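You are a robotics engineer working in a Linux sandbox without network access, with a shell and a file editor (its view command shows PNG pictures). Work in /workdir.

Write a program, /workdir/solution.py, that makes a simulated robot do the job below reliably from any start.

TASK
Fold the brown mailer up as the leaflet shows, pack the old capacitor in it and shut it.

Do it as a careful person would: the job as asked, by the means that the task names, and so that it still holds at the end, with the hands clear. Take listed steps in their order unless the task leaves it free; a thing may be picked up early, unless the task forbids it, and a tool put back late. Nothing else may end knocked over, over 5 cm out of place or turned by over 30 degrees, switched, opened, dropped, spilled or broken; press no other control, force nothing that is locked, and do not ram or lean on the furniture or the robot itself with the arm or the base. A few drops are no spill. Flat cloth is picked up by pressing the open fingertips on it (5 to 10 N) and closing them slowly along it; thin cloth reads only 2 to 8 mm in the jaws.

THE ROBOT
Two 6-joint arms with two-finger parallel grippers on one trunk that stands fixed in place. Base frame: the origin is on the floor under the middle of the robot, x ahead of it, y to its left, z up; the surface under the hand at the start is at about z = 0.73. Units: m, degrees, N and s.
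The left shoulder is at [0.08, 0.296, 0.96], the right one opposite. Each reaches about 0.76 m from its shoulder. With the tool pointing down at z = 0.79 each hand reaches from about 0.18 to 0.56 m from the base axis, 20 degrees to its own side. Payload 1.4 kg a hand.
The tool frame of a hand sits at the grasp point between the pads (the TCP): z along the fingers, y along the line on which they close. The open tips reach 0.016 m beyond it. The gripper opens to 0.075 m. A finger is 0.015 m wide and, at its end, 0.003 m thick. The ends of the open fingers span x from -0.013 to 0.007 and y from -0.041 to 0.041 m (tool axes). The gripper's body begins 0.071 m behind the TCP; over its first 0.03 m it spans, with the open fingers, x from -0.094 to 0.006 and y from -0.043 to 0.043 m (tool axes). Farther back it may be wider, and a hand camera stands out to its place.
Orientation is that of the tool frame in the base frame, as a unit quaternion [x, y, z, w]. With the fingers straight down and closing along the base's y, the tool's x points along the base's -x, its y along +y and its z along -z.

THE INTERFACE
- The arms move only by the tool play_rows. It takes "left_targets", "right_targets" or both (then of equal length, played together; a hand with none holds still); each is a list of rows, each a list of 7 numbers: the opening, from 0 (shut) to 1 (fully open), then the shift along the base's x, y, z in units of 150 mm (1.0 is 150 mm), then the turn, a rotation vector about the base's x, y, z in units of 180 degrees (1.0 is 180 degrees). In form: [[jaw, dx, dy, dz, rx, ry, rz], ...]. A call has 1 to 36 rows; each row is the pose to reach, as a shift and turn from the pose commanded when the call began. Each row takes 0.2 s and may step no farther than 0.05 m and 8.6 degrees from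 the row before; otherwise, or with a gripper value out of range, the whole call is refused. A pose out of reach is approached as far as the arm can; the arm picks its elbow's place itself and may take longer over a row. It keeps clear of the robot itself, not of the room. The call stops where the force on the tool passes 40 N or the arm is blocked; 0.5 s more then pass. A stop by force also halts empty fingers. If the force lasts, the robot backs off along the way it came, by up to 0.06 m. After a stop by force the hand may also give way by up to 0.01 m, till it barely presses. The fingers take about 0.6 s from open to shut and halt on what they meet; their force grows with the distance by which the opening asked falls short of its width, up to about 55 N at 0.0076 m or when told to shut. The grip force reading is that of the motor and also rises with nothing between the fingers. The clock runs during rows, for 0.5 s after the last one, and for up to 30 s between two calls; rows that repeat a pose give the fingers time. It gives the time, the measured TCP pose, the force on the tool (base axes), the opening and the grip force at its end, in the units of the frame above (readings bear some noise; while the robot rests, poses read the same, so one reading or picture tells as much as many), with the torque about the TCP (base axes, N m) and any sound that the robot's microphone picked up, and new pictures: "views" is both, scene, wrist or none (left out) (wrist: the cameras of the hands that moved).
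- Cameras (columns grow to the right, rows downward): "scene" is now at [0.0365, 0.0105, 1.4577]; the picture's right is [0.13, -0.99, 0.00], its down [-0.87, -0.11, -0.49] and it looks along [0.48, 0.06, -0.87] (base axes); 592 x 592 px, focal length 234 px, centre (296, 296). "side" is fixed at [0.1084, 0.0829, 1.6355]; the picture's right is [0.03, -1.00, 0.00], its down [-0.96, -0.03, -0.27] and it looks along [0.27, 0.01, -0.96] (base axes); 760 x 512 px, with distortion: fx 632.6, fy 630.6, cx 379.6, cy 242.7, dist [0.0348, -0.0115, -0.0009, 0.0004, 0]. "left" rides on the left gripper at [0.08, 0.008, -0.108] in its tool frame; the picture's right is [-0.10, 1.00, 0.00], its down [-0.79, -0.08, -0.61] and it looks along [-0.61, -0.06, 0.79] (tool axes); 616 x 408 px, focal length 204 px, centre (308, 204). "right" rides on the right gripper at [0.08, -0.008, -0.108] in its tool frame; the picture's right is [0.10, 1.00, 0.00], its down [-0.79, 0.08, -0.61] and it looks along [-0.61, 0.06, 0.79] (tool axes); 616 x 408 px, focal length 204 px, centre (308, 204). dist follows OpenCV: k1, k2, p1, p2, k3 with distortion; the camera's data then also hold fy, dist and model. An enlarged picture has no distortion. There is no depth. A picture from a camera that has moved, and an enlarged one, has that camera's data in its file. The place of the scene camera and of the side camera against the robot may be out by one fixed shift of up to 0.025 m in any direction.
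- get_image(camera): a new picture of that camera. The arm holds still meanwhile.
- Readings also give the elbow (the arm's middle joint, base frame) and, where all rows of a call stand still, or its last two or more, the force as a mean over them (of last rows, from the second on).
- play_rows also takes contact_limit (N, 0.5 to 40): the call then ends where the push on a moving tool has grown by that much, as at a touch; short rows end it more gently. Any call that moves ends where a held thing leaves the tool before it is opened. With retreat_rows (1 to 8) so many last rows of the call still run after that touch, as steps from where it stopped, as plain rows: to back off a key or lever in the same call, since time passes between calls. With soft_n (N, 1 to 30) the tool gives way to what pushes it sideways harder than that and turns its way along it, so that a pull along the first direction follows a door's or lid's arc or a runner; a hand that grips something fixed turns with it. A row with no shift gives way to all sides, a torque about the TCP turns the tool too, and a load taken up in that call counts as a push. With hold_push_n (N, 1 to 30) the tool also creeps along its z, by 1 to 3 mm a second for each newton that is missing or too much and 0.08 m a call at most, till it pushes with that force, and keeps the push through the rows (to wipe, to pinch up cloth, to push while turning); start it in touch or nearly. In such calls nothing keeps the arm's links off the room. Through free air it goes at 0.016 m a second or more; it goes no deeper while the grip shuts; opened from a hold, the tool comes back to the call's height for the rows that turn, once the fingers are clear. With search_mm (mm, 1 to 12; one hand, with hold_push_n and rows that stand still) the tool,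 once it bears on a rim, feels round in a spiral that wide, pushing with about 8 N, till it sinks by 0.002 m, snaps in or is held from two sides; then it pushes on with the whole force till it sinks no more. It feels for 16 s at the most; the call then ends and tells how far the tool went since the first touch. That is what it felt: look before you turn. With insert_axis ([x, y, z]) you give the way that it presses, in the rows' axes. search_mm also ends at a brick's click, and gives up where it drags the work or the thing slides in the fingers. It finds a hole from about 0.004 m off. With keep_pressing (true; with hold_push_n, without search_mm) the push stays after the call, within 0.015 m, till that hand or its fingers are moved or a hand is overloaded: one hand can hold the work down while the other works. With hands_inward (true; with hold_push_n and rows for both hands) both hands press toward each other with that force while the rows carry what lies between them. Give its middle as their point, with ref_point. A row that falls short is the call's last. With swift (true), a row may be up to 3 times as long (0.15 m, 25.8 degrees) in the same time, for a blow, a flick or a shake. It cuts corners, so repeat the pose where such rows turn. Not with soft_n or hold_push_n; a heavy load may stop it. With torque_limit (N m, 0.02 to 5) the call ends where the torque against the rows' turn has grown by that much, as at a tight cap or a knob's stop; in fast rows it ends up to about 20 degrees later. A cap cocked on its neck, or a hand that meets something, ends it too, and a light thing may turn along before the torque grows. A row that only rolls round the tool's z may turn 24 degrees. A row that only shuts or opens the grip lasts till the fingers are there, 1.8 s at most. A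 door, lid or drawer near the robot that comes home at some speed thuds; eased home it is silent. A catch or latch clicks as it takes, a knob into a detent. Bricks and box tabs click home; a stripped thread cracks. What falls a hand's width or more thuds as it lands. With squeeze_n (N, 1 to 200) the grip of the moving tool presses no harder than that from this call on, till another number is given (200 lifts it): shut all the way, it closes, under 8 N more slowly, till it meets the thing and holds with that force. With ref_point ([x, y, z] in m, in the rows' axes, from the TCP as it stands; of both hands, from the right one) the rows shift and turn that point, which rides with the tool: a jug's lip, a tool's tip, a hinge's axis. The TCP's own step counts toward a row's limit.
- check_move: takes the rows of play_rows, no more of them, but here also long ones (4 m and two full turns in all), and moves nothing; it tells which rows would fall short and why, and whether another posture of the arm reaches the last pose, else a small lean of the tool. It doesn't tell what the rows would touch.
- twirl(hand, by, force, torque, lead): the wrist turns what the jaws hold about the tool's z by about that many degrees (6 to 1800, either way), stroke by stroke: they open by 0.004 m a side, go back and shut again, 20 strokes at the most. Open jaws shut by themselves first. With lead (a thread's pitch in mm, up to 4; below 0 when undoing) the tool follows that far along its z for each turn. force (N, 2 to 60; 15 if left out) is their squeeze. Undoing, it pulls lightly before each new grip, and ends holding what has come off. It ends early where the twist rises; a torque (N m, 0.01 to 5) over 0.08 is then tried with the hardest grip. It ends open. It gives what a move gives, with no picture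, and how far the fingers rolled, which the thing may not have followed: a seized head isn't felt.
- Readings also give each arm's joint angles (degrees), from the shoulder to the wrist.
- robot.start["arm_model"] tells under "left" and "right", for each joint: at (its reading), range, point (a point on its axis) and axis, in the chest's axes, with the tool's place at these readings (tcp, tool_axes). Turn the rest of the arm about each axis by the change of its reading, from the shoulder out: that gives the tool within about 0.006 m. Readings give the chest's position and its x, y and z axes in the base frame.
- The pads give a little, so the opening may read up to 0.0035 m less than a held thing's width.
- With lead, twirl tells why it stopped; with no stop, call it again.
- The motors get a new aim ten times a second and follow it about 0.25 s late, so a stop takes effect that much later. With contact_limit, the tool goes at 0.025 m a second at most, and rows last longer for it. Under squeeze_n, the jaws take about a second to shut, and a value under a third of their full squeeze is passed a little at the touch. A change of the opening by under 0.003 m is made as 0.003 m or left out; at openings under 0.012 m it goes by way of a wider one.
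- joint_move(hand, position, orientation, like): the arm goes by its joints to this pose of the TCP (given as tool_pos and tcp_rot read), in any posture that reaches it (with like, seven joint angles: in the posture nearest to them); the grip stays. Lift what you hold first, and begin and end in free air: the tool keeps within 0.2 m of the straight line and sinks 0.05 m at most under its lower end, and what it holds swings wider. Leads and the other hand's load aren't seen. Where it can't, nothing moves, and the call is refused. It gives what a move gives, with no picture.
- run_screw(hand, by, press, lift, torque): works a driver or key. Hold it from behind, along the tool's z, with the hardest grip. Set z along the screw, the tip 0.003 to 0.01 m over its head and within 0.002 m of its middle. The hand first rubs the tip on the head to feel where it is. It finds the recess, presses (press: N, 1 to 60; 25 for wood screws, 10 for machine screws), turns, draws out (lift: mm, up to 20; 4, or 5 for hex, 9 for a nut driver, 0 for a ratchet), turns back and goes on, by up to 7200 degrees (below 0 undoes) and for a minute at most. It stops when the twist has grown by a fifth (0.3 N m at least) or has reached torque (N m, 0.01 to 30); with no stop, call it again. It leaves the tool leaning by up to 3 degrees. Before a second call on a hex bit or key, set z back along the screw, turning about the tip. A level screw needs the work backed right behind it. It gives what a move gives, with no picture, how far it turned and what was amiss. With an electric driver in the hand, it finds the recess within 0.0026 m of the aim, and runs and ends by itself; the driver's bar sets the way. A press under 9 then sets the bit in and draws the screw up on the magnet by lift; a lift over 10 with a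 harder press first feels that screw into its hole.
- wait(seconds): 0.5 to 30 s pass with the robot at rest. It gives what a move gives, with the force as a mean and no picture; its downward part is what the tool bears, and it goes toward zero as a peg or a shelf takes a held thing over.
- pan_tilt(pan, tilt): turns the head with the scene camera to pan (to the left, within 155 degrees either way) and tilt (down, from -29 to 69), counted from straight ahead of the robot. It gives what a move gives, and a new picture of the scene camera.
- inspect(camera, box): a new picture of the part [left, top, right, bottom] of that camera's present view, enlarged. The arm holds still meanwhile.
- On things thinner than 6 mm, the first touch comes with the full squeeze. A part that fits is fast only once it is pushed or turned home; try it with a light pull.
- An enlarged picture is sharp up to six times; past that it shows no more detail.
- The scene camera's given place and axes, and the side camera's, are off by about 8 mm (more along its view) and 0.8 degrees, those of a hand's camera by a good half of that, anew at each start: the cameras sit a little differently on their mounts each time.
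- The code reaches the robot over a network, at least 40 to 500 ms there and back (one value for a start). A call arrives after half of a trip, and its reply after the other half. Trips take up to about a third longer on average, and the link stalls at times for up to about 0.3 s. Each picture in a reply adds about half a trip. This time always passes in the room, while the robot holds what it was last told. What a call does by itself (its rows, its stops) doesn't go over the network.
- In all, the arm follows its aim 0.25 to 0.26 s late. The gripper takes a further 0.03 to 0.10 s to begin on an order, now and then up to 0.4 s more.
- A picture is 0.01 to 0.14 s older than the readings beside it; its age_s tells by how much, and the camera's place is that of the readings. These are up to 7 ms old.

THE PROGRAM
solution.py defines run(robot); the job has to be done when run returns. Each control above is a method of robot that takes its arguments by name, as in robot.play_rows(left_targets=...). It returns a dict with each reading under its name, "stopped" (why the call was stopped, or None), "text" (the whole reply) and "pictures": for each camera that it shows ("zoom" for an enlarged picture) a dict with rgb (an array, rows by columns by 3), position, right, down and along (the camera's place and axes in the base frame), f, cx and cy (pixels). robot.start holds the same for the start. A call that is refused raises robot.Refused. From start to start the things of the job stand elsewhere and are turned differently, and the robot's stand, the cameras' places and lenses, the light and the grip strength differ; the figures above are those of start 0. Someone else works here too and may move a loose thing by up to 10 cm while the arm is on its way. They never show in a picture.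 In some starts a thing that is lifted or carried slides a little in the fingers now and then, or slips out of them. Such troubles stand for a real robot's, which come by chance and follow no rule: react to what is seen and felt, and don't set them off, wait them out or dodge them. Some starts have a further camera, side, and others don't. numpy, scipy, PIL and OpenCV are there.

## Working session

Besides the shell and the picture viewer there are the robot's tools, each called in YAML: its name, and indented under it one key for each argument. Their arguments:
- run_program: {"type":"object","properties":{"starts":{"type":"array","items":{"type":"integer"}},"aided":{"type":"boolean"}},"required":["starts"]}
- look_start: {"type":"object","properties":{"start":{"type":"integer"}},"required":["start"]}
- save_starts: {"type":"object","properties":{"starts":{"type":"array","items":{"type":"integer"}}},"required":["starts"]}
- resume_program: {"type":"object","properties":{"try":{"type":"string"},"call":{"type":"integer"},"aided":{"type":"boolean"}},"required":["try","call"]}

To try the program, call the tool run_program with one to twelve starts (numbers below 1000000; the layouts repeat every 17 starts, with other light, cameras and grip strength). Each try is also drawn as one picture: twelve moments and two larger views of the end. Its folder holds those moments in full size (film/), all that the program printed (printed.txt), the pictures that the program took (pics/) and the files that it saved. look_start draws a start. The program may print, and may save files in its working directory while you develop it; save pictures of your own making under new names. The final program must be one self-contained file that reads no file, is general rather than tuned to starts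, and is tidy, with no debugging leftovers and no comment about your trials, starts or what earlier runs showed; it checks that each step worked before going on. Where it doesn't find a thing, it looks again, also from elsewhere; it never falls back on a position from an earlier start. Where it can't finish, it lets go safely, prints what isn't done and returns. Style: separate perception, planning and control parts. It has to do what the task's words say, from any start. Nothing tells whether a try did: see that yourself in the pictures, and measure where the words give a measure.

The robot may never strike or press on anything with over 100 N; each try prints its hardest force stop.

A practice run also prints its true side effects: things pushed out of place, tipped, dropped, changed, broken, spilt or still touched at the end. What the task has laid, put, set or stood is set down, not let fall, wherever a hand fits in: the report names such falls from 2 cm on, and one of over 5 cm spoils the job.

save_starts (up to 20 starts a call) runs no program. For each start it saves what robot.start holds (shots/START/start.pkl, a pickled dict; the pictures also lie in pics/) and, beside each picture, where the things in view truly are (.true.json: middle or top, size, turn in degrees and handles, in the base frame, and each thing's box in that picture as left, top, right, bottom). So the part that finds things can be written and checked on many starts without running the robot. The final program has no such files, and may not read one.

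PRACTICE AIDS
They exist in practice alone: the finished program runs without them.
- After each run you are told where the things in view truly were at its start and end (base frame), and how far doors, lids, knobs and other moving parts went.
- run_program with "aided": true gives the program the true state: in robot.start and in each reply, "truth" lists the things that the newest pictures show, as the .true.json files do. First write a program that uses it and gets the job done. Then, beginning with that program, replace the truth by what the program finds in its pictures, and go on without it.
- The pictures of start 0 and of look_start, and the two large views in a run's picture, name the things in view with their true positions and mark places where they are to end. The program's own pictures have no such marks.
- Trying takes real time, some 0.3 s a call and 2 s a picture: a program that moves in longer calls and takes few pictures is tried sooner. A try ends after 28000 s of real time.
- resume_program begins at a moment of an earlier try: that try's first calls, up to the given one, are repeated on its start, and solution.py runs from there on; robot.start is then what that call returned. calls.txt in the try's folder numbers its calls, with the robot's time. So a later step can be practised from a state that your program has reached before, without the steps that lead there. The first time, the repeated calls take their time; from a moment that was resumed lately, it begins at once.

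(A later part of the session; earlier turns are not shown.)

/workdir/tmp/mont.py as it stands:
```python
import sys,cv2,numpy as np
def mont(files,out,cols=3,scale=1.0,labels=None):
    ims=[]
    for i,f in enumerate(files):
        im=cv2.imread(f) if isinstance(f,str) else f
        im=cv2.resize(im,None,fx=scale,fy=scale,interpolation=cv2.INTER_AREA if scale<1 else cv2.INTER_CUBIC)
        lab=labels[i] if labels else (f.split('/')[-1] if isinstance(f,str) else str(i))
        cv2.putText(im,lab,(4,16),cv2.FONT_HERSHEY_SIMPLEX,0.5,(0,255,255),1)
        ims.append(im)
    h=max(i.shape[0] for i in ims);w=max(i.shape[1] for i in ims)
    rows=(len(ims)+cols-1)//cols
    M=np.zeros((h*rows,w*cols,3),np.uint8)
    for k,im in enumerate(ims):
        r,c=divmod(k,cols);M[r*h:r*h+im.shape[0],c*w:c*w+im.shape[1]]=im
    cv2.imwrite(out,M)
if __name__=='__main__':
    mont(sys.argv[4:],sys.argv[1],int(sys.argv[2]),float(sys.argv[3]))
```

run_program:
  starts: [1]
  aided: true

```text
start 1: the program ran to its end; ended at 3 s after 4 calls; force stops 0; side effects: none; picture: runs/002_start1/film.png
truly, at the start (base frame, m): brown mailer middle [0.527, 0.273, 0.731], turned 144.0 degrees; old capacitor middle [0.43, -0.101, 0.746], turned -170.0 degrees; brown mailer inside top [0.525, 0.27, 0.733], turned 144.0 degrees; brown mailer right inner wall middle [0.384, 0.375, 0.731], turned to 0.0 degrees (shut 90.0, open 0.0); brown mailer right wall top middle [0.407, 0.359, 0.731], turned to 0.0 degrees (shut 90.0, open 0.0); brown mailer right back ear middle [0.39, 0.275, 0.731], turned to 0.0 degrees (shut 90.0, open 0.0); brown mailer right outer wall middle [0.431, 0.342, 0.731], turned to -0.0 degrees (shut 90.0, open 0.0); brown mailer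 right lid wing middle [0.353, 0.202, 0.731], turned to 0.0 degrees (shut 90.0, open 0.0); brown mailer right front ear middle [0.481, 0.402, 0.731], turned to -0.0 degrees (shut 90.0, open 0.0); brown mailer back wall middle [0.481, 0.208, 0.731], turned to -0.0 degrees (shut 90.0, open 0.0); brown mailer lid middle [0.435, 0.145, 0.731], turned to -0.0 degrees (shut 90.0, open 0.0); brown mailer front wall middle [0.573, 0.337, 0.731], turned to 0.0 degrees (shut 90.0, open 0.0); brown mailer tuck flap middle [0.392, 0.085, 0.731], turned to -0.0 degrees (shut 90.0, open 0.0); brown mailer left back ear middle [0.574, 0.143, 0.731], turned to 0.0 degrees (shut 90.0, open 0.0); brown mailer left lid wing middle [0.516, 0.085, 0.731], turned to 0.0 degrees (shut 90.0, open 0.0); brown mailer left outer wall middle [0.624, 0.203, 0.731], turned to -0.0 degrees (shut 90.0, open 0.0)
truly, at the end (base frame, m): brown mailer middle [0.527, 0.273, 0.731], turned 144.0 degrees; old capacitor middle [0.43, -0.101, 0.746], turned -170.0 degrees; brown mailer inside top [0.525, 0.27, 0.733], turned 144.0 degrees; brown mailer right inner wall middle [0.384, 0.375, 0.731], turned to 0.0 degrees (shut 90.0, open 0.0); brown mailer right wall top middle [0.407, 0.359, 0.731], turned to 0.0 degrees (shut 90.0, open 0.0); brown mailer right back ear middle [0.39, 0.275, 0.731], turned to 0.0 degrees (shut 90.0, open 0.0); brown mailer right outer wall middle [0.431, 0.342, 0.731], turned to -0.0 degrees (shut 90.0, open 0.0); brown mailer right lid wing middle [0.353, 0.202, 0.731], turned to 0.0 degrees (shut 90.0, open 0.0); brown mailer right front ear middle [0.481, 0.402, 0.731], turned to -0.0 degrees (shut 90.0, open 0.0); brown mailer back wall middle [0.481, 0.208, 0.731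], turned to -0.0 degrees (shut 90.0, open 0.0); brown mailer lid middle [0.435, 0.145, 0.731], turned to -0.0 degrees (shut 90.0, open 0.0); brown mailer front wall middle [0.573, 0.337, 0.731], turned to 0.0 degrees (shut 90.0, open 0.0); brown mailer tuck flap middle [0.392, 0.085, 0.731], turned to -0.0 degrees (shut 90.0, open 0.0); brown mailer left back ear middle [0.574, 0.143, 0.731], turned to 0.0 degrees (shut 90.0, open 0.0); brown mailer left lid wing middle [0.516, 0.085, 0.731], turned to 0.0 degrees (shut 90.0, open 0.0); brown mailer left outer wall middle [0.624, 0.203, 0.731], turned to -0.0 degrees (shut 90.0, open 0.0)
truly, parts that move: brown mailer right inner wall turns from 90 (shut) to 0 (open) degrees: 0 at the start, 0 to 0 on the way, 0 at the end; brown mailer right wall top turns from 90 (shut) to 0 (open) degrees: 0 at the start, 0 to 0 on the way, 0 at the end; brown mailer right back ear turns from 90 (shut) to 0 (open) degrees: 0 at the start, 0 to 0 on the way, 0 at the end; brown mailer right outer wall turns from 90 (shut) to 0 (open) degrees: -0 at the start, -0 to -0 on the way, -0 at the end; brown mailer right lid wing turns from 90 (shut) to 0 (open) degrees: 0 at the start, 0 to 0 on the way, 0 at the end; brown mailer right front ear turns from 90 (shut) to 0 (open) degrees: -0 at the start, -0 to -0 on the way, -0 at the end; brown mailer back wall turns from 90 (shut) to 0 (open) degrees: -0 at the start, -0 to -0 on the way, -0 at the end; brown mailer lid turns from 90 (shut) to 0 (open) degrees: -0 at the start, -0 to -0 on the way, -0 at the end
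, "shut_open": [90.0, 0.0]}, {"name": "brown mailer right wall top", "centre": [0.407, 0.359, 0.731], "moves": "turns", "axis": [0.58, 0.81, 0.0], "pivot": [0.41, 0.357, 0.731], "now": 0.0, "shut_open": [90.0, 0.0]}, {"name": "brown mailer right back ear", "centre": [0.39, 0.275, 0.731], "handles": [[0.377, 0.289, 0.731]], "moves": "turns", "axis": [0.58, 0.81, 0.0], "pivot": [0.407, 0.26, 0.731], "now": 0.0, "shut_open": [90.0, 0.0]}, {"name": "brown mailer right outer wall", "centre": [0.431, 0.342, 0.731], "moves": "turns", "axis": [0.58, 0.81, 0.0], "pivot": [0.451, 0.327, 0.731], "now": -0.0, "shut_open": [90.0, 0.0]}, {"name": "brown mailer right lid wing", "centre": [0.353, 0.202, 0.731], "handles": [[0.334, 0.202, 0.731]], "moves": "turns", "axis": [0.58, 0.81, 0.0], "pivot": [0.37, 0.194, 0.731], "now": 0.0, "shut_open": [90.0, 0.0]}, {"name": "brown mailer right front ear", "centre": [0.481, 0.402, 0.731], "handles": [[0.463, 0.41, 0.731]], "moves": "turns", "axis": [0.58, 0.81, 0.0], "pivot": [0.501, 0.39, 0.731], "now": -0.0, "shut_open": [90.0, 0.0]}, {"name": "brown mailer back wall", "centre": [0.481, 0.208, 0.731], "moves": "turns", "axis": [-0.81, 0.58, 0.0], "pivot": [0.496, 0.229, 0.731], "now": -0.0, "shut_open": [90.0, 0.0]}, {"name": "brown mailer lid", "centre": [0.435, 0.145, 0.731], "moves": "turns", "axis": [-0.81, 0.58, 0.0], "pivot": [0.466, 0.187, 0.731], "now": -0.0, "shut_open": [90.0, 0.0]}, {"name": "brown mailer front wall", "centre": [0.573, 0.337, 0.731], "moves": "turns", "axis": [0.81, -0.58, 0.0], "pivot": [0.559, 0.317, 0.731], "now": 0.0, "shut_open": [90.0, 0.0]}, {"name": "brown mailer tuck flap", "centre": [0.392, 0.085, 0.731], "handles": [[0.384, 0.073, 0.731]], "moves": "turns", "axis": [-0.81, 0.58, 0.0], "pivot": [0.405, 0.102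, 0.731], "now": -0.0, "shut_open": [90.0, 0.0]}, {"name": "brown mailer left back ear", "centre": [0.574, 0.143, 0.731], "handles": [[0.591, 0.136, 0.731]], "moves": "turns", "axis": [-0.58, -0.81, 0.0], "pivot": [0.554, 0.155, 0.731], "now": 0.0, "shut_open": [90.0, 0.0]}, {"name": "brown mailer left lid wing", "centre": [0.516, 0.085, 0.731], "handles": [[0.522, 0.067, 0.731]], "moves": "turns", "axis": [-0.58, -0.81, 0.0], "pivot": [0.503, 0.098, 0.731], "now": 0.0, "shut_open": [90.0, 0.0]}, {"name": "brown mailer left outer wall", "centre": [0.624, 0.203, 0.731], "moves": "turns", "axis": [-0.58, -0.81, 0.0], "pivot": [0.603, 0.218, 0.731], "now": -0.0, "shut_open": [90.0, 0.0]}]
```

```bash
cd /workdir; ls -R runs; cat runs/002_start1/calls.txt; cut -c1-400 runs/002_start1/printed.txt | head -70
```

```text
runs:
002_start1

runs/002_start1:
calls.txt
film
film.png
pics
printed.txt
solution.py

runs/002_start1/film:
00_0s.png
01_0s.png
02_0s.png
03_2s.png
04_2s.png
05_2s.png
06_2s.png
07_2s.png
08_2s.png
09_3s.png
10_3s.png
11_3s.png

runs/002_start1/pics:
000_left.json
000_left.png
000_right.json
000_right.png
000_scene.json
000_scene.png
000_side.json
000_side.png
001_zoom.json
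001_zoom.png
002_zoom.json
002_zoom.png
003_scene.json
003_scene.png
004_zoom.json
004_zoom.png
1 0.2 s inspect
2 0.6 s inspect
3 2.1 s pan_tilt
4 2.5 s inspect
['stopped', 'text', 'time_s', 'left_tool_pos', 'left_tcp_rot', 'left_wrist_force', 'left_ft_torque', 'left_opening', 'left_grasp_force', 'left_joint angles', 'left_elbow', 'right_tool_pos', 'right_tcp_rot', 'right_wrist_force', 'right_ft_torque', 'right_opening', 'right_grasp_force', 'right_joint angles', 'right_elbow', 'chest position', 'chest axes', 'head pan, tilt', 'truth', 'pictures', 'arm_mo
[{"name": "brown mailer", "centre": [0.527, 0.273, 0.731], "size": [0.186, 0.108, 0.003], "yaw": 144.0, "tilt": 0, "foot_top_z": [0.73, 0.733]}, {"name": "old capacitor", "centre": [0.43, -0.101, 0.746], "size": [0.101, 0.052, 0.032], "yaw": -170.0, "tilt": 0, "foot_top_z": [0.73, 0.762]}, {"name": "brown mailer inside", "top": [0.525, 0.27, 0.733], "size": [0.142, 0.081], "yaw": 144.0}, {"name": 
1.55 times; it has an f, cx and cy of its own
time_s: 2.1
left_tool_pos: [0.3347, 0.3483, 0.9418]
left_tcp_rot: [0.007, 1.0, -0.005, 0.002]
left_wrist_force: [0.6, 0.6, 0.6]
left_ft_torque: [0.0, 0.0, 0.02]
left_opening: 0.075
left_grasp_force: 0.0
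left_joint angles: [-8.8, 11.4, 0.0, 100.6, 67.9, 89.4, -9.6]
left_elbow: [0.1319, 0.311, 1.2189]
right_tool_pos: [0.3885, -0.4211, 0.9395]
right_tcp_rot: [0.002, 1.0, -0.004, 0.007]
right_wrist_force: [-0.8, -0.2, -0.7]
right_ft_torque: [0.02, 0.01, -0.01]
right_opening: 0.075
right_grasp_force: 0.0
right_joint angles: [-17.9, 26.1, 0.0, 81.4, 71.5, 90.3, -17.7]
right_elbow: [0.19, -0.342, 1.197]
chest position: [0.0001, -0.0001, 0.9601]
chest axes: [[1.0, 0.0, 0.0], [0.0, 1.0, 0.0], [0.0, 0.0, 1.0]]
head pan, tilt: [4.9, 39.9]
{'position': array([0.0659, 0.0096, 1.4937]), 'right': array([ 0.086 , -0.9963,  0.    ]), 'down': array([-0.6396, -0.0552, -0.7667]), 'along': array([ 0.7639,  0.066 , -0.642 ]), 'f': 854.0, 'cx': 296.0, 'cy': 296.0, 'age_s': 0.021} (592, 592, 3)
[{"name": "brown mailer", "centre": [0.527, 0.273, 0.731], "size": [0.186, 0.108, 0.003], "yaw": 144.0, "tilt": 0, "foot_top_z": [0.73, 0.733]}, {"name": "old capacitor", "centre": [0.43, -0.101, 0.746], "size": [0.101, 0.052, 0.032], "yaw": -170.0, "tilt": 0, "foot_top_z": [0.73, 0.762]}, {"name": "brown mailer inside", "top": [0.525, 0.27, 0.733], "size": [0.142, 0.081], "yaw": 144.0}, {"name": 
```

View /workdir/runs/002_start1/pics/001_zoom.png

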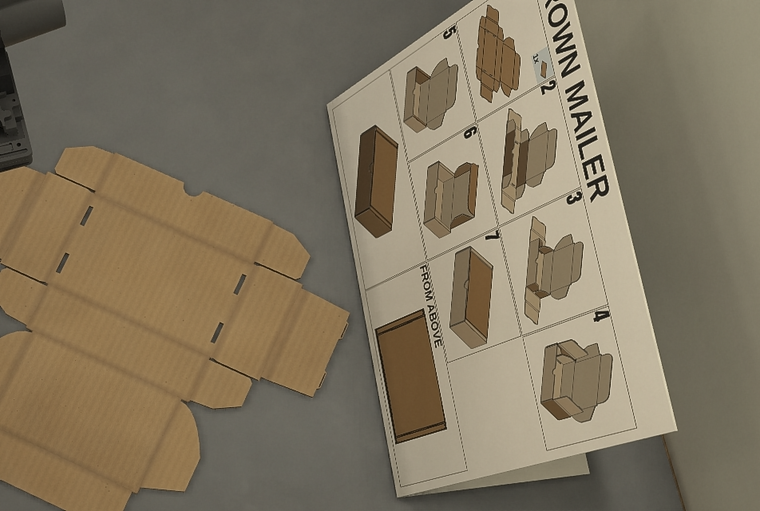

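View /workdir/runs/002_start1/pics/002_zoom.png

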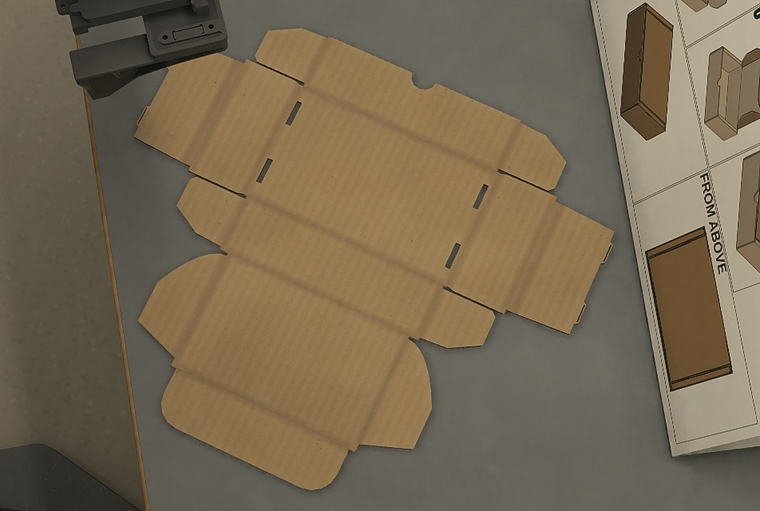

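View /workdir/runs/002_start1/pics/004_zoom.png

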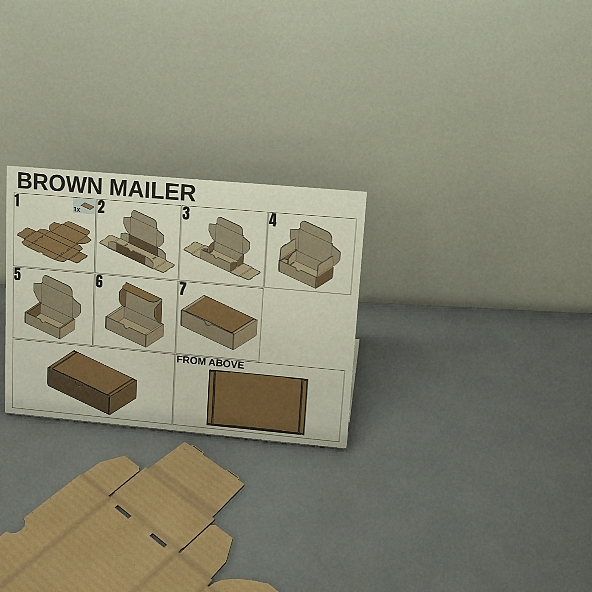

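View /workdir/runs/002_start1/film.png

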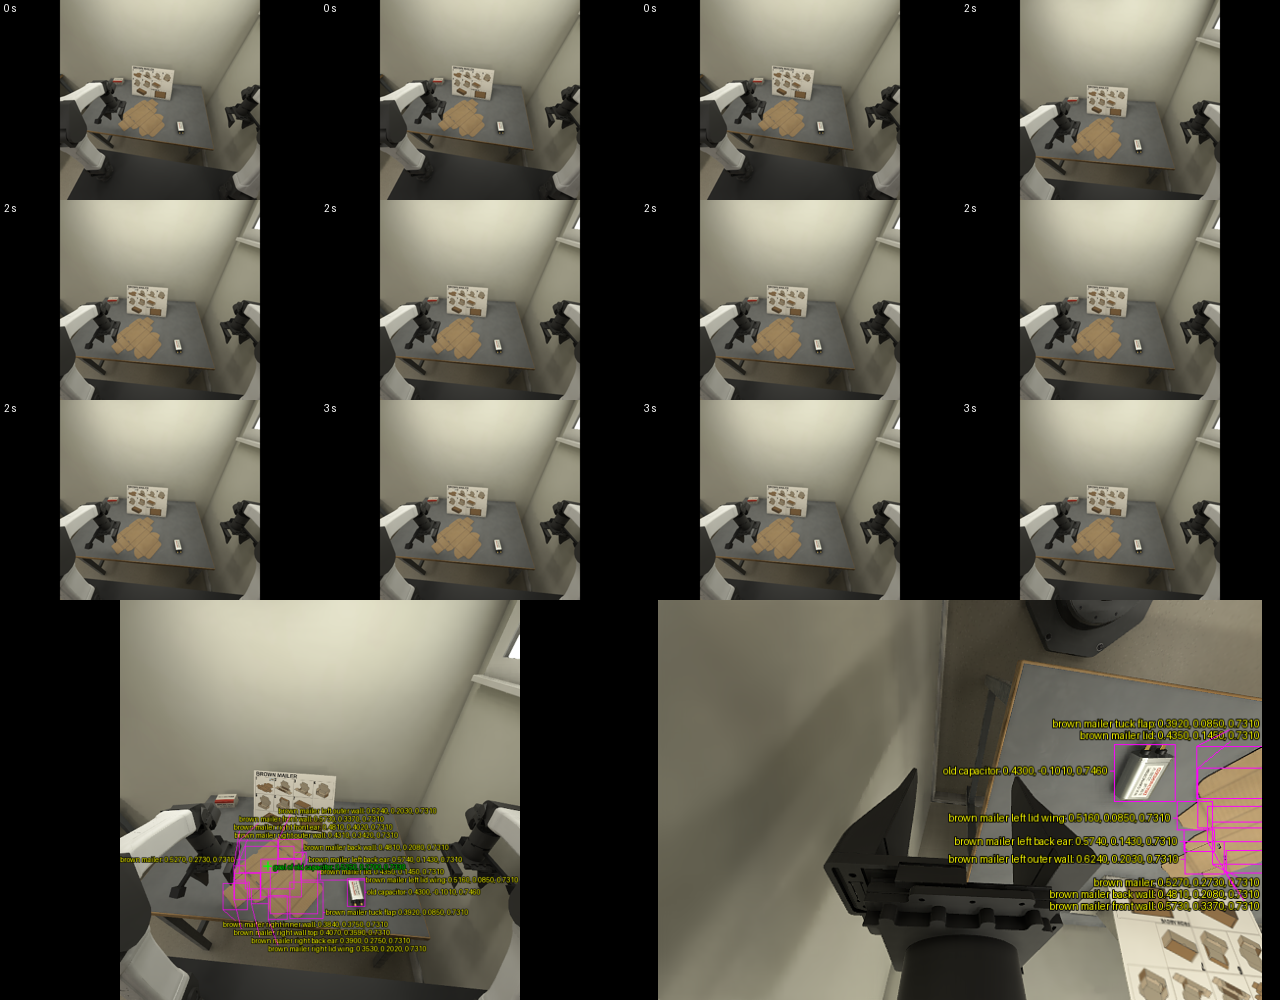

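```bash
cd /workdir; cat > solution.py <<'E'
import numpy as np
def run(robot):
    for b in ([500,0,627,85],[560,40,687,125],[580,110,707,195],[620,190,747,275],[530,110,657,195],[400,140,527,225],[400,180,527,265],[260,80,387,165],[270,200,397,285],[320,240,447,325],[320,380,447,465]):
        r=robot.inspect(camera='side',box=b)
    r=robot.pan_tilt(pan=14,tilt=38)
    r=robot.inspect(camera='scene',box=[246,256,346,356])
E
```

```text
(no output)
```

run_program:
  starts: [1]

```text
start 1: the program ran to its end; ended at 7 s after 13 calls; force stops 0; side effects: none; picture: runs/003_start1/film.png
truly, at the start (base frame, m): brown mailer middle [0.527, 0.273, 0.731], turned 144.0 degrees; old capacitor middle [0.43, -0.101, 0.746], turned -170.0 degrees; brown mailer inside top [0.525, 0.27, 0.733], turned 144.0 degrees; brown mailer right inner wall middle [0.384, 0.375, 0.731], turned to 0.0 degrees (shut 90.0, open 0.0); brown mailer right wall top middle [0.407, 0.359, 0.731], turned to 0.0 degrees (shut 90.0, open 0.0); brown mailer right back ear middle [0.39, 0.275, 0.731], turned to 0.0 degrees (shut 90.0, open 0.0); brown mailer right outer wall middle [0.431, 0.342, 0.731], turned to -0.0 degrees (shut 90.0, open 0.0); brown mailer right lid wing middle [0.353, 0.202, 0.731], turned to 0.0 degrees (shut 90.0, open 0.0); brown mailer right front ear middle [0.481, 0.402, 0.731], turned to -0.0 degrees (shut 90.0, open 0.0); brown mailer back wall middle [0.481, 0.208, 0.731], turned to -0.0 degrees (shut 90.0, open 0.0); brown mailer lid middle [0.435, 0.145, 0.731], turned to -0.0 degrees (shut 90.0, open 0.0); brown mailer front wall middle [0.573, 0.337, 0.731], turned to 0.0 degrees (shut 90.0, open 0.0); brown mailer tuck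 flap middle [0.392, 0.085, 0.731], turned to -0.0 degrees (shut 90.0, open 0.0); brown mailer left back ear middle [0.574, 0.143, 0.731], turned to 0.0 degrees (shut 90.0, open 0.0); brown mailer left lid wing middle [0.516, 0.085, 0.731], turned to 0.0 degrees (shut 90.0, open 0.0); brown mailer left outer wall middle [0.624, 0.203, 0.731], turned to -0.0 degrees (shut 90.0, open 0.0)
truly, at the end (base frame, m): brown mailer middle [0.527, 0.273, 0.731], turned 144.0 degrees; old capacitor middle [0.43, -0.101, 0.746], turned -170.0 degrees; brown mailer inside top [0.525, 0.27, 0.733], turned 144.0 degrees; brown mailer right inner wall middle [0.384, 0.375, 0.731], turned to 0.0 degrees (shut 90.0, open 0.0); brown mailer right wall top middle [0.407, 0.359, 0.731], turned to 0.0 degrees (shut 90.0, open 0.0); brown mailer right back ear middle [0.39, 0.275, 0.731], turned to 0.0 degrees (shut 90.0, open 0.0); brown mailer right outer wall middle [0.431, 0.342, 0.731], turned to -0.0 degrees (shut 90.0, open 0.0); brown mailer right lid wing middle [0.353, 0.202, 0.731], turned to 0.0 degrees (shut 90.0, open 0.0); brown mailer right front ear middle [0.481, 0.402, 0.731], turned to -0.0 degrees (shut 90.0, open 0.0); brown mailer back wall middle [0.481, 0.208, 0.731], turned to -0.0 degrees (shut 90.0, open 0.0); brown mailer lid middle [0.435, 0.145, 0.731], turned to -0.0 degrees (shut 90.0, open 0.0); brown mailer front wall middle [0.573, 0.337, 0.731], turned to 0.0 degrees (shut 90.0, open 0.0); brown mailer tuck flap middle [0.392, 0.085, 0.731], turned to -0.0 degrees (shut 90.0, open 0.0); brown mailer left back ear middle [0.574, 0.143, 0.731], turned to 0.0 degrees (shut 90.0, open 0.0); brown mailer left lid wing middle [0.516, 0.085, 0.731], turned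 to 0.0 degrees (shut 90.0, open 0.0); brown mailer left outer wall middle [0.624, 0.203, 0.731], turned to -0.0 degrees (shut 90.0, open 0.0)
truly, parts that move: brown mailer right inner wall turns from 90 (shut) to 0 (open) degrees: 0 at the start, 0 to 0 on the way, 0 at the end; brown mailer right wall top turns from 90 (shut) to 0 (open) degrees: 0 at the start, 0 to 0 on the way, 0 at the end; brown mailer right back ear turns from 90 (shut) to 0 (open) degrees: 0 at the start, 0 to 0 on the way, 0 at the end; brown mailer right outer wall turns from 90 (shut) to 0 (open) degrees: -0 at the start, -0 to -0 on the way, -0 at the end; brown mailer right lid wing turns from 90 (shut) to 0 (open) degrees: 0 at the start, 0 to 0 on the way, 0 at the end; brown mailer right front ear turns from 90 (shut) to 0 (open) degrees: -0 at the start, -0 to -0 on the way, -0 at the end; brown mailer back wall turns from 90 (shut) to 0 (open) degrees: -0 at the start, -0 to -0 on the way, -0 at the end; brown mailer lid turns from 90 (shut) to 0 (open) degrees: -0 at the start, -0 to -0 on the way, -0 at the end
```

```bash
cd /workdir; python3 -c "
import sys;sys.path.insert(0,'tmp')
from mont import mont
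import cv2
P='runs/003_start1/pics/'
mont([cv2.rotate(cv2.imread(P+'%03d_zoom.png'%i),cv2.ROTATE_90_COUNTERCLOCKWISE) for i in (2,3,4,5)],'tmp/a.png',4,0.9)
mont([P+'%03d_zoom.png'%i for i in (6,7,8,9,10,11)],'tmp/b.png',2,0.9)
"
```

```text
(no output)
```

View /workdir/tmp/a.png

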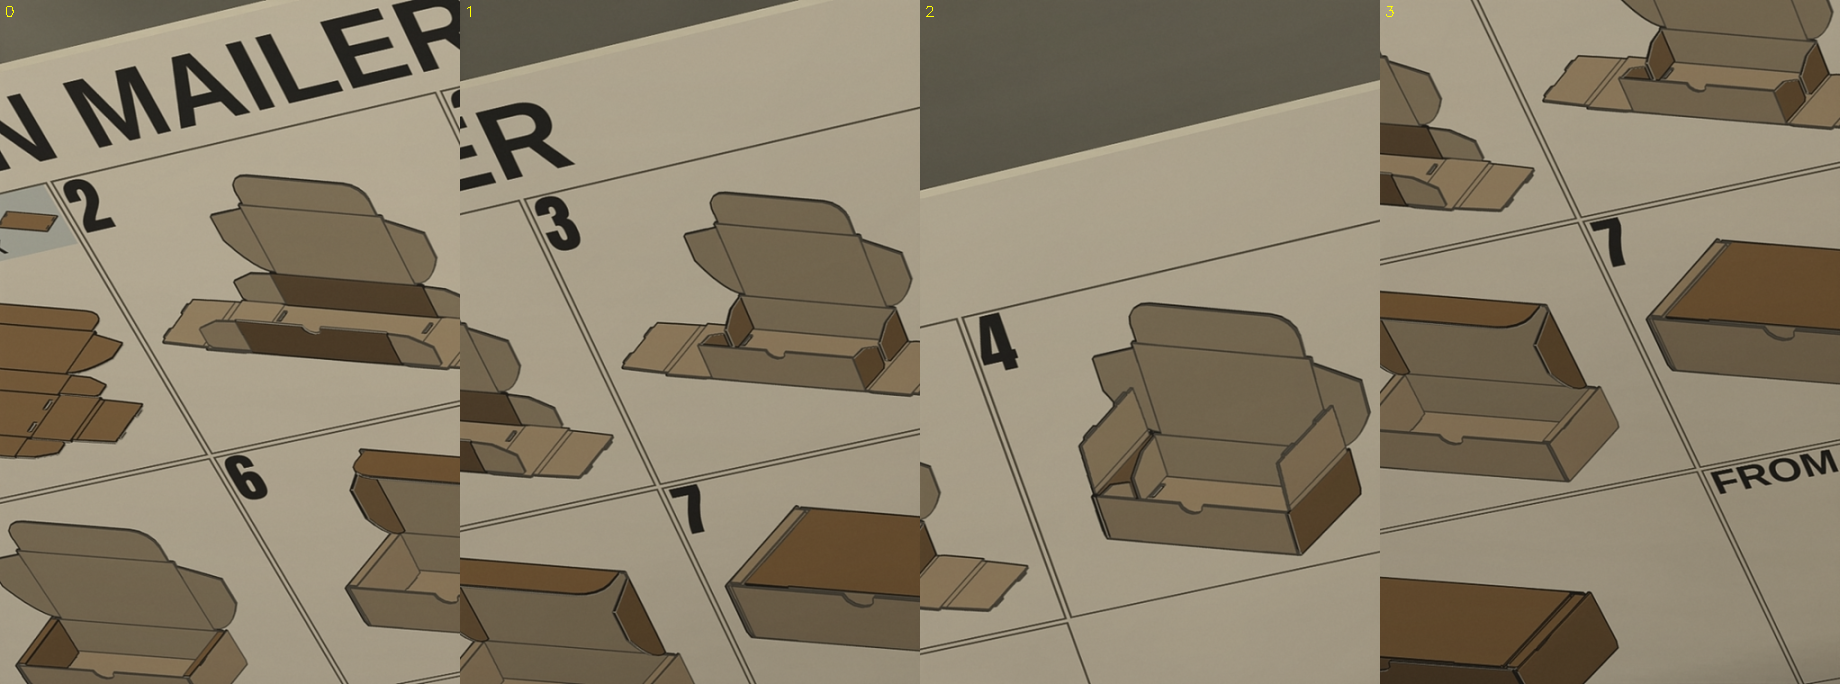

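View /workdir/tmp/b.png

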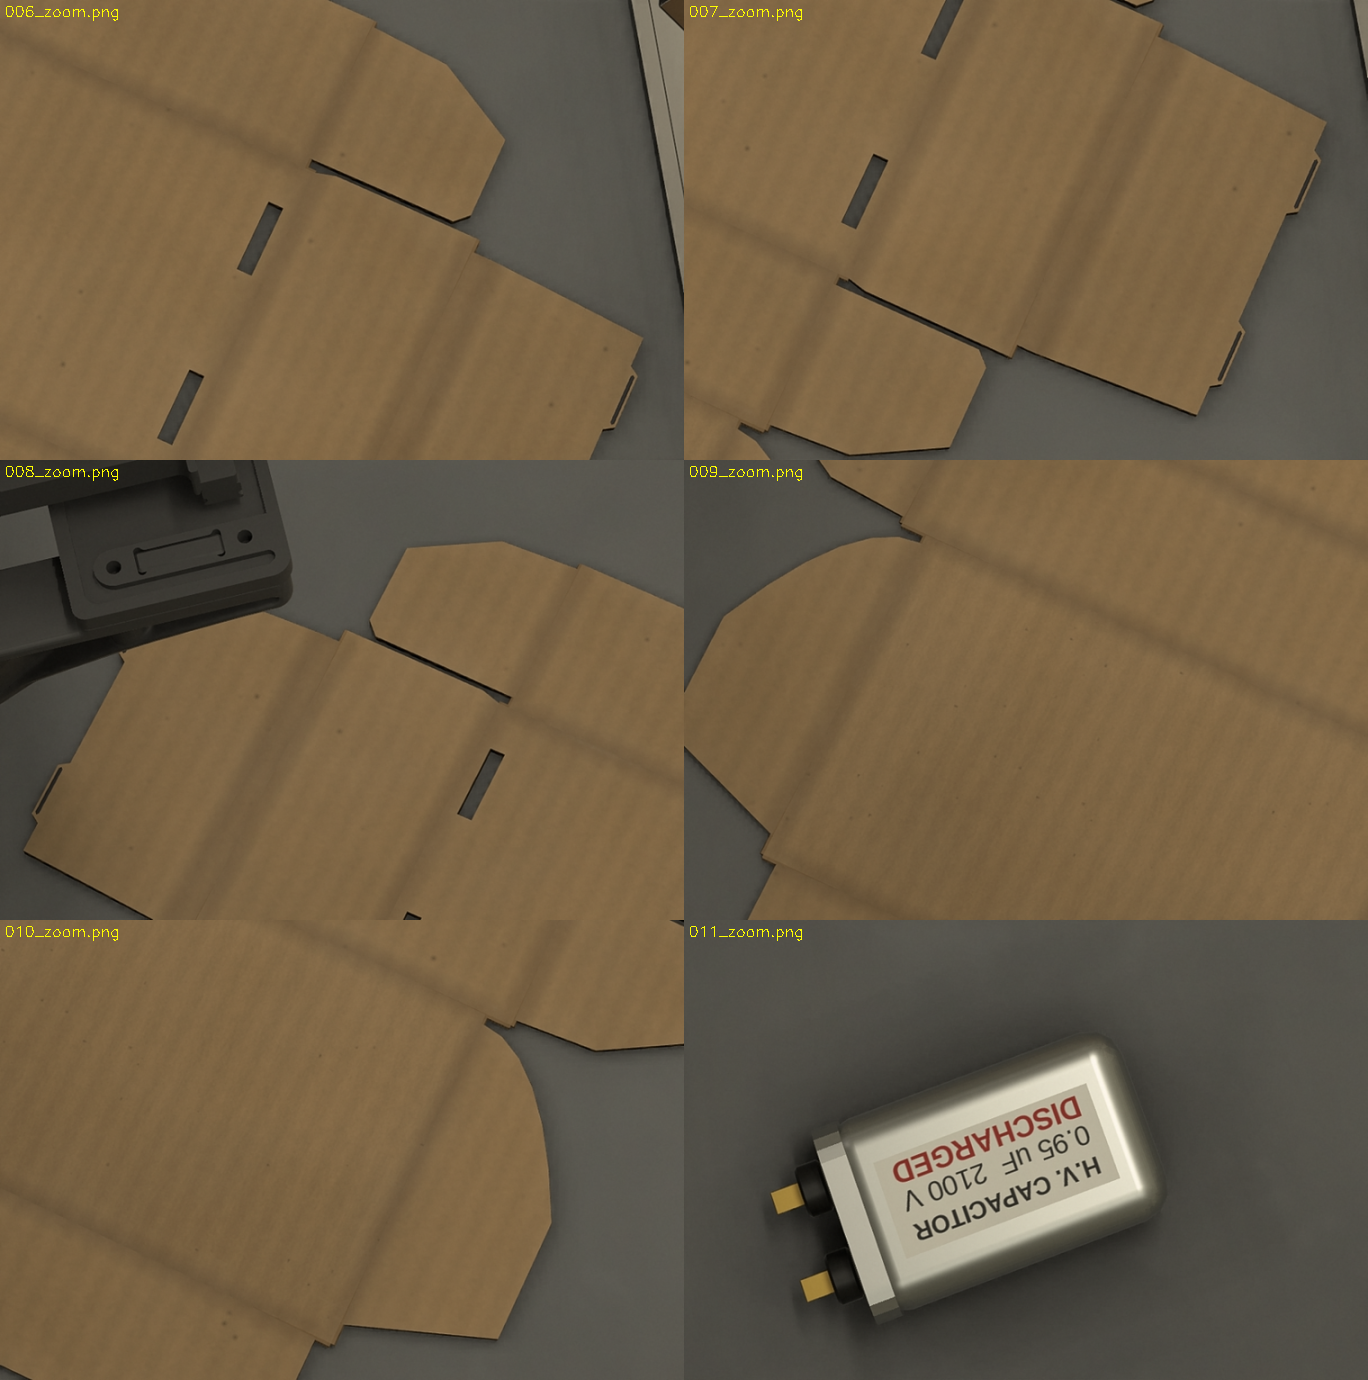

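```bash
cd /workdir; cat > tmp/geo.py <<'E'
import json,pickle,numpy as np,cv2,collections
acc=collections.defaultdict(list)
for i in range(17):
    T={}
    for c in ['scene','side','left','right']:
        for t in json.load(open(f'shots/{i}/pics/000_{c}.true.json'))['things']: T[t['name']]=t
    m=T['brown mailer'];c=np.array(m['centre']);a=np.radians(m['yaw'])
    # refine yaw
    if 'brown mailer tuck flap' in T:
        d=np.array(T['brown mailer tuck flap']['centre'])-c; a=np.arctan2(d[1],d[0])-np.pi/2
    R=np.array([[np.cos(a),np.sin(a),0],[-np.sin(a),np.cos(a),0],[0,0,1]])
    for n,t in T.items():
        if 'moves' in t:
            acc[n].append(np.r_[R@(np.array(t['centre'])-c),R@(np.array(t['pivot'])-c),R@np.array(t['axis'])])
    acc['inside'].append(np.r_[R@(np.array(T['brown mailer inside']['top'])-c),np.zeros(6)])
np.set_printoptions(precision=1,suppress=True,linewidth=200)
for n,v in sorted(acc.items()):
    v=np.array(v).mean(0); print(n.ljust(34),len(acc[n]),v[:2]*1000,v[3:5]*1000,v[6:])
# rectified
P='runs/002_start1/pics/002_zoom'
j=json.load(open(P+'.json'));im=cv2.imread(P+'.png')
c=np.array([0.527,0.273,0.733]);a=np.radians(144.3)
s=3.0
xs,ys=np.meshgrid(np.arange(-230,230,1/s),np.arange(280,-130,-1/s))
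W=c+xs[...,None]/1000*np.array([np.cos(a),np.sin(a),0])+ys[...,None]/1000*np.array([-np.sin(a),np.cos(a),0])
d=W-np.array(j['position']);z=d@j['along']
u=d@j['right']/z*j['f']+j['cx'];v=d@j['down']/z*j['f']+j['cy']
out=cv2.remap(im,u.astype('f4'),v.astype('f4'),cv2.INTER_CUBIC)
cv2.imwrite('tmp/a.png',out)
print(j)
E
python3 tmp/geo.py
```

```text
brown mailer back wall             16 [-0.  79.6] [ 0.1 53.9] [1. 0. 0.]
brown mailer front wall            16 [  0.  -79.1] [  0.1 -54.1] [-1. -0.  0.]
brown mailer left back ear         15 [-113.2   78.2] [-89.9  80.3] [0. 1. 0.]
brown mailer left front ear        16 [-113.4  -78.2] [-89.8 -80.2] [-0.  1.  0.]
brown mailer left inner wall       12 [-176.2    0.2] [-151.1    0.1] [0. 1. 0.]
brown mailer left lid wing         10 [-100.3  158.9] [-81.9 155.8] [0. 1. 0.]
brown mailer left outer wall       17 [-119.1    0. ] [-93.2   0. ] [-0.  1.  0.]
brown mailer left wall top         16 [-147.7   -0. ] [-144.     0.2] [-0.  1.  0.]
brown mailer lid                   12 [  0.1 157.5] [  0.2 105. ] [1. 0. 0.]
brown mailer right back ear        16 [113.3  78.2] [90.1 80.2] [ 0. -1.  0.]
brown mailer right front ear       15 [113.5 -78.2] [ 89.9 -80.3] [ 0. -1.  0.]
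brown mailer right inner wall      13 [176.2  -0.1] [151.3  -0.1] [-0. -1.  0.]
brown mailer right lid wing        8 [100.2 158.9] [ 81.6 156. ] [ 0. -1.  0.]
brown mailer right outer wall      17 [119.  -0.] [93.3  0. ] [ 0. -1.  0.]
brown mailer right wall top        16 [148.  -0.] [144.5   0. ] [ 0. -1.  0.]
brown mailer tuck flap             5 [  0.  231.7] [ -0.4 209.8] [1. 0. 0.]
inside                             17 [0.1 4. ] [0. 0.] [0. 0. 0.]
{'position': [0.425, -0.0759, 1.8083], 'right': [0.9826, -0.186, 0.0], 'down': [-0.1812, -0.9575, -0.2245], 'along': [0.0418, 0.2206, -0.9745], 'f': 1355.7, 'cx': 350.9, 'cy': 307.5, 'age_s': 0.027}
```

View /workdir/tmp/a.png

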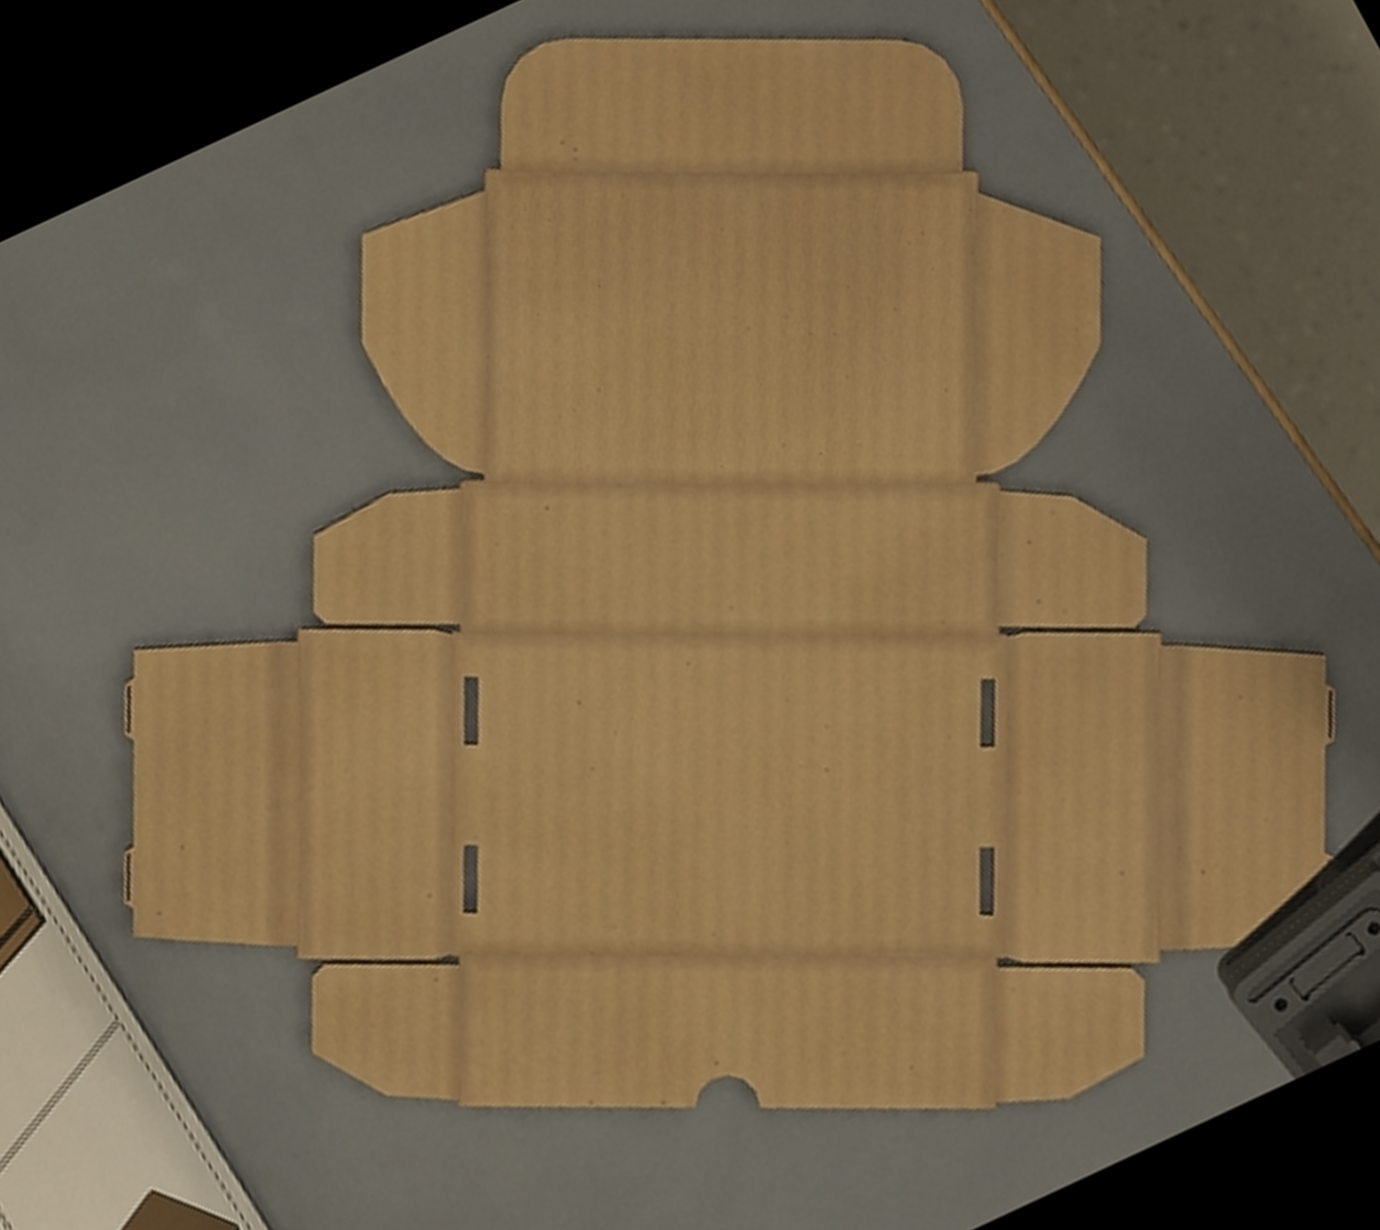

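```bash
mkdir -p /workdir/dev; cd /workdir
cat > dev/base.py <<'E'
import numpy as np, cv2, pickle, time
from scipy.spatial.transform import Rotation as Rot
np.set_printoptions(precision=4,suppress=True,linewidth=200)
HANDS=('left','right')
def rv(v): return Rot.from_rotvec(v).as_matrix()
def Rz(d): return rv([0,0,np.radians(d)])
def Ry(d): return rv([0,np.radians(d),0])
def Rx(d): return rv([np.radians(d),0,0])
DOWN=np.diag([-1.,1,-1])
def logR(R): return Rot.from_matrix(R).as_rotvec()
class Dev:
    def __init__(s,robot):
        s.r=robot; s.last=robot.start; s.log=[]
        s.cmd={h:s.pose(h) for h in HANDS}
        s.jaw={h:min(1,s.last[h+'_opening']/0.075) for h in HANDS}
    def pose(s,h): return np.array(s.last[h+'_tool_pos'],float),Rot.from_quat(s.last[h+'_tcp_rot']).as_matrix()
    def rec(s,kind,r,**kw):
        s.last=r
        s.log.append(dict(kind=kind,cmd={h:(s.cmd[h][0].copy(),s.cmd[h][1].copy()) for h in HANDS},r={k:v for k,v in r.items()},**kw))
        return r
    def save(s,name='log.pkl'): pickle.dump(s.log,open(name,'wb'))
    def jm(s,h,p,R,**kw):
        r=s.r.joint_move(hand=h,position=[float(x) for x in p],orientation=[float(x) for x in Rot.from_matrix(R).as_quat()],**kw)
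        s.cmd[h]=(np.array(p,float),R.copy())
        return s.rec('jm',r)
    def play(s,paths,**kw):
        n=max(len(v) for v in paths.values())
        for h in paths: paths[h]=paths[h]+[paths[h][-1]]*(n-len(paths[h]))
        for i in range(0,n,36):
            a={}
            for h,P in paths.items():
                p0,R0=s.cmd[h]
                a[h+'_targets']=[[float(j)]+list(map(float,(p-p0)/0.15))+list(map(float,logR(R@R0.T)/np.pi)) for p,R,j in P[i:i+36]]
            r=s.r.play_rows(**a,**kw)
            for h,P in paths.items():
                p,R,j=P[i:i+36][-1]; s.cmd[h]=(p,R); s.jaw[h]=j
            s.rec('rows',r,hands=list(paths))
            if r['stopped']:
                print('STOP',r['stopped'])
                for h in paths: s.cmd[h]=s.pose(h)
                break
        return r
    def line(s,a,b,step=0.03,ang=7):
        (p0,R0,j0),(p1,R1,j1)=a,b
        w=logR(R1@R0.T)
        n=int(max(1,np.ceil(np.linalg.norm(p1-p0)/step),np.ceil(np.degrees(np.linalg.norm(w))/ang)))
        return [(p0+(p1-p0)*k/n,rv(w*k/n)@R0,j1) for k in range(1,n+1)]
    def path(s,h,wps,step=0.03,ang=7):
        cur=(s.cmd[h][0],s.cmd[h][1],s.jaw[h]); out=[]
        for w in wps:
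            w=tuple(w)+(None,)*(3-len(w))
            nx=(cur[0] if w[0] is None else np.array(w[0],float),cur[1] if w[1] is None else w[1],cur[2] if w[2] is None else w[2])
            out+=s.line(cur,nx,step,ang); cur=nx
        return out
    def go(s,h,p=None,R=None,jaw=None,step=0.03,ang=7,**kw):
        return s.play({h:s.path(h,[(p,R,jaw)],step,ang)},**kw)
    def err(s,h):
        p,R=s.pose(h); return np.r_[(p-s.cmd[h][0])*1000,np.degrees(logR(R@s.cmd[h][1].T))].round(1)
    def zoom(s,cam,box): return s.rec('zoom',s.r.inspect(camera=cam,box=[int(b) for b in box]),cam=cam)
    def img(s,cam): return s.rec('img',s.r.get_image(camera=cam),cam=cam)
def project(c,P):
    d=np.asarray(P,float)-c['position']; z=d@c['along']
    return np.stack([d@c['right']/z*c['f']+c['cx'],d@c['down']/z*c['f']+c['cy']],-1)
E
cat > dev/e1.py <<'E'
def run(robot):
    D=Dev(robot)
    cam=robot.start['pictures']['scene']
    r=D.jm('left',[0.3,0.35,1.0],DOWN); print(r['text'][:300]); print(D.err('left'))
    al=np.array(cam['along']); rt=np.array(cam['right']); dn=np.array(cam['down'])
    c=np.array(cam['position'])+al*0.5
    # side view of the finger: tool y along the view
    for k,(x,y,z) in enumerate([(dn,None,-rt),(al,None,-rt)]):
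        R=np.stack([x,np.cross(z,x),z],1)
        try:
            r=D.jm('right',c-rt*0.05,R); print(D.err('right'),r['right_joint angles'])
        except robot.Refused as e:
            print('refused',e); 
            R=np.stack([-x,np.cross(z,-x),z],1)
            r=D.jm('right',c-rt*0.05,R); print(D.err('right'),r['right_joint angles'])
        for jaw in (1,0):
            r=D.go('right',jaw=jaw)
            if k==0 and jaw==0: print(r['text'])
            u=project(cam,c); D.zoom('scene',[u[0]-60,u[1]-70,u[0]+80,u[1]+70])
    D.img('right')
    D.save()
E
cat > mk.sh <<'E'
#!/bin/bash
cd /workdir; cat "$@" > solution.py
E
chmod +x mk.sh; ./mk.sh dev/base.py dev/e1.py
```

```text
(no output)
```

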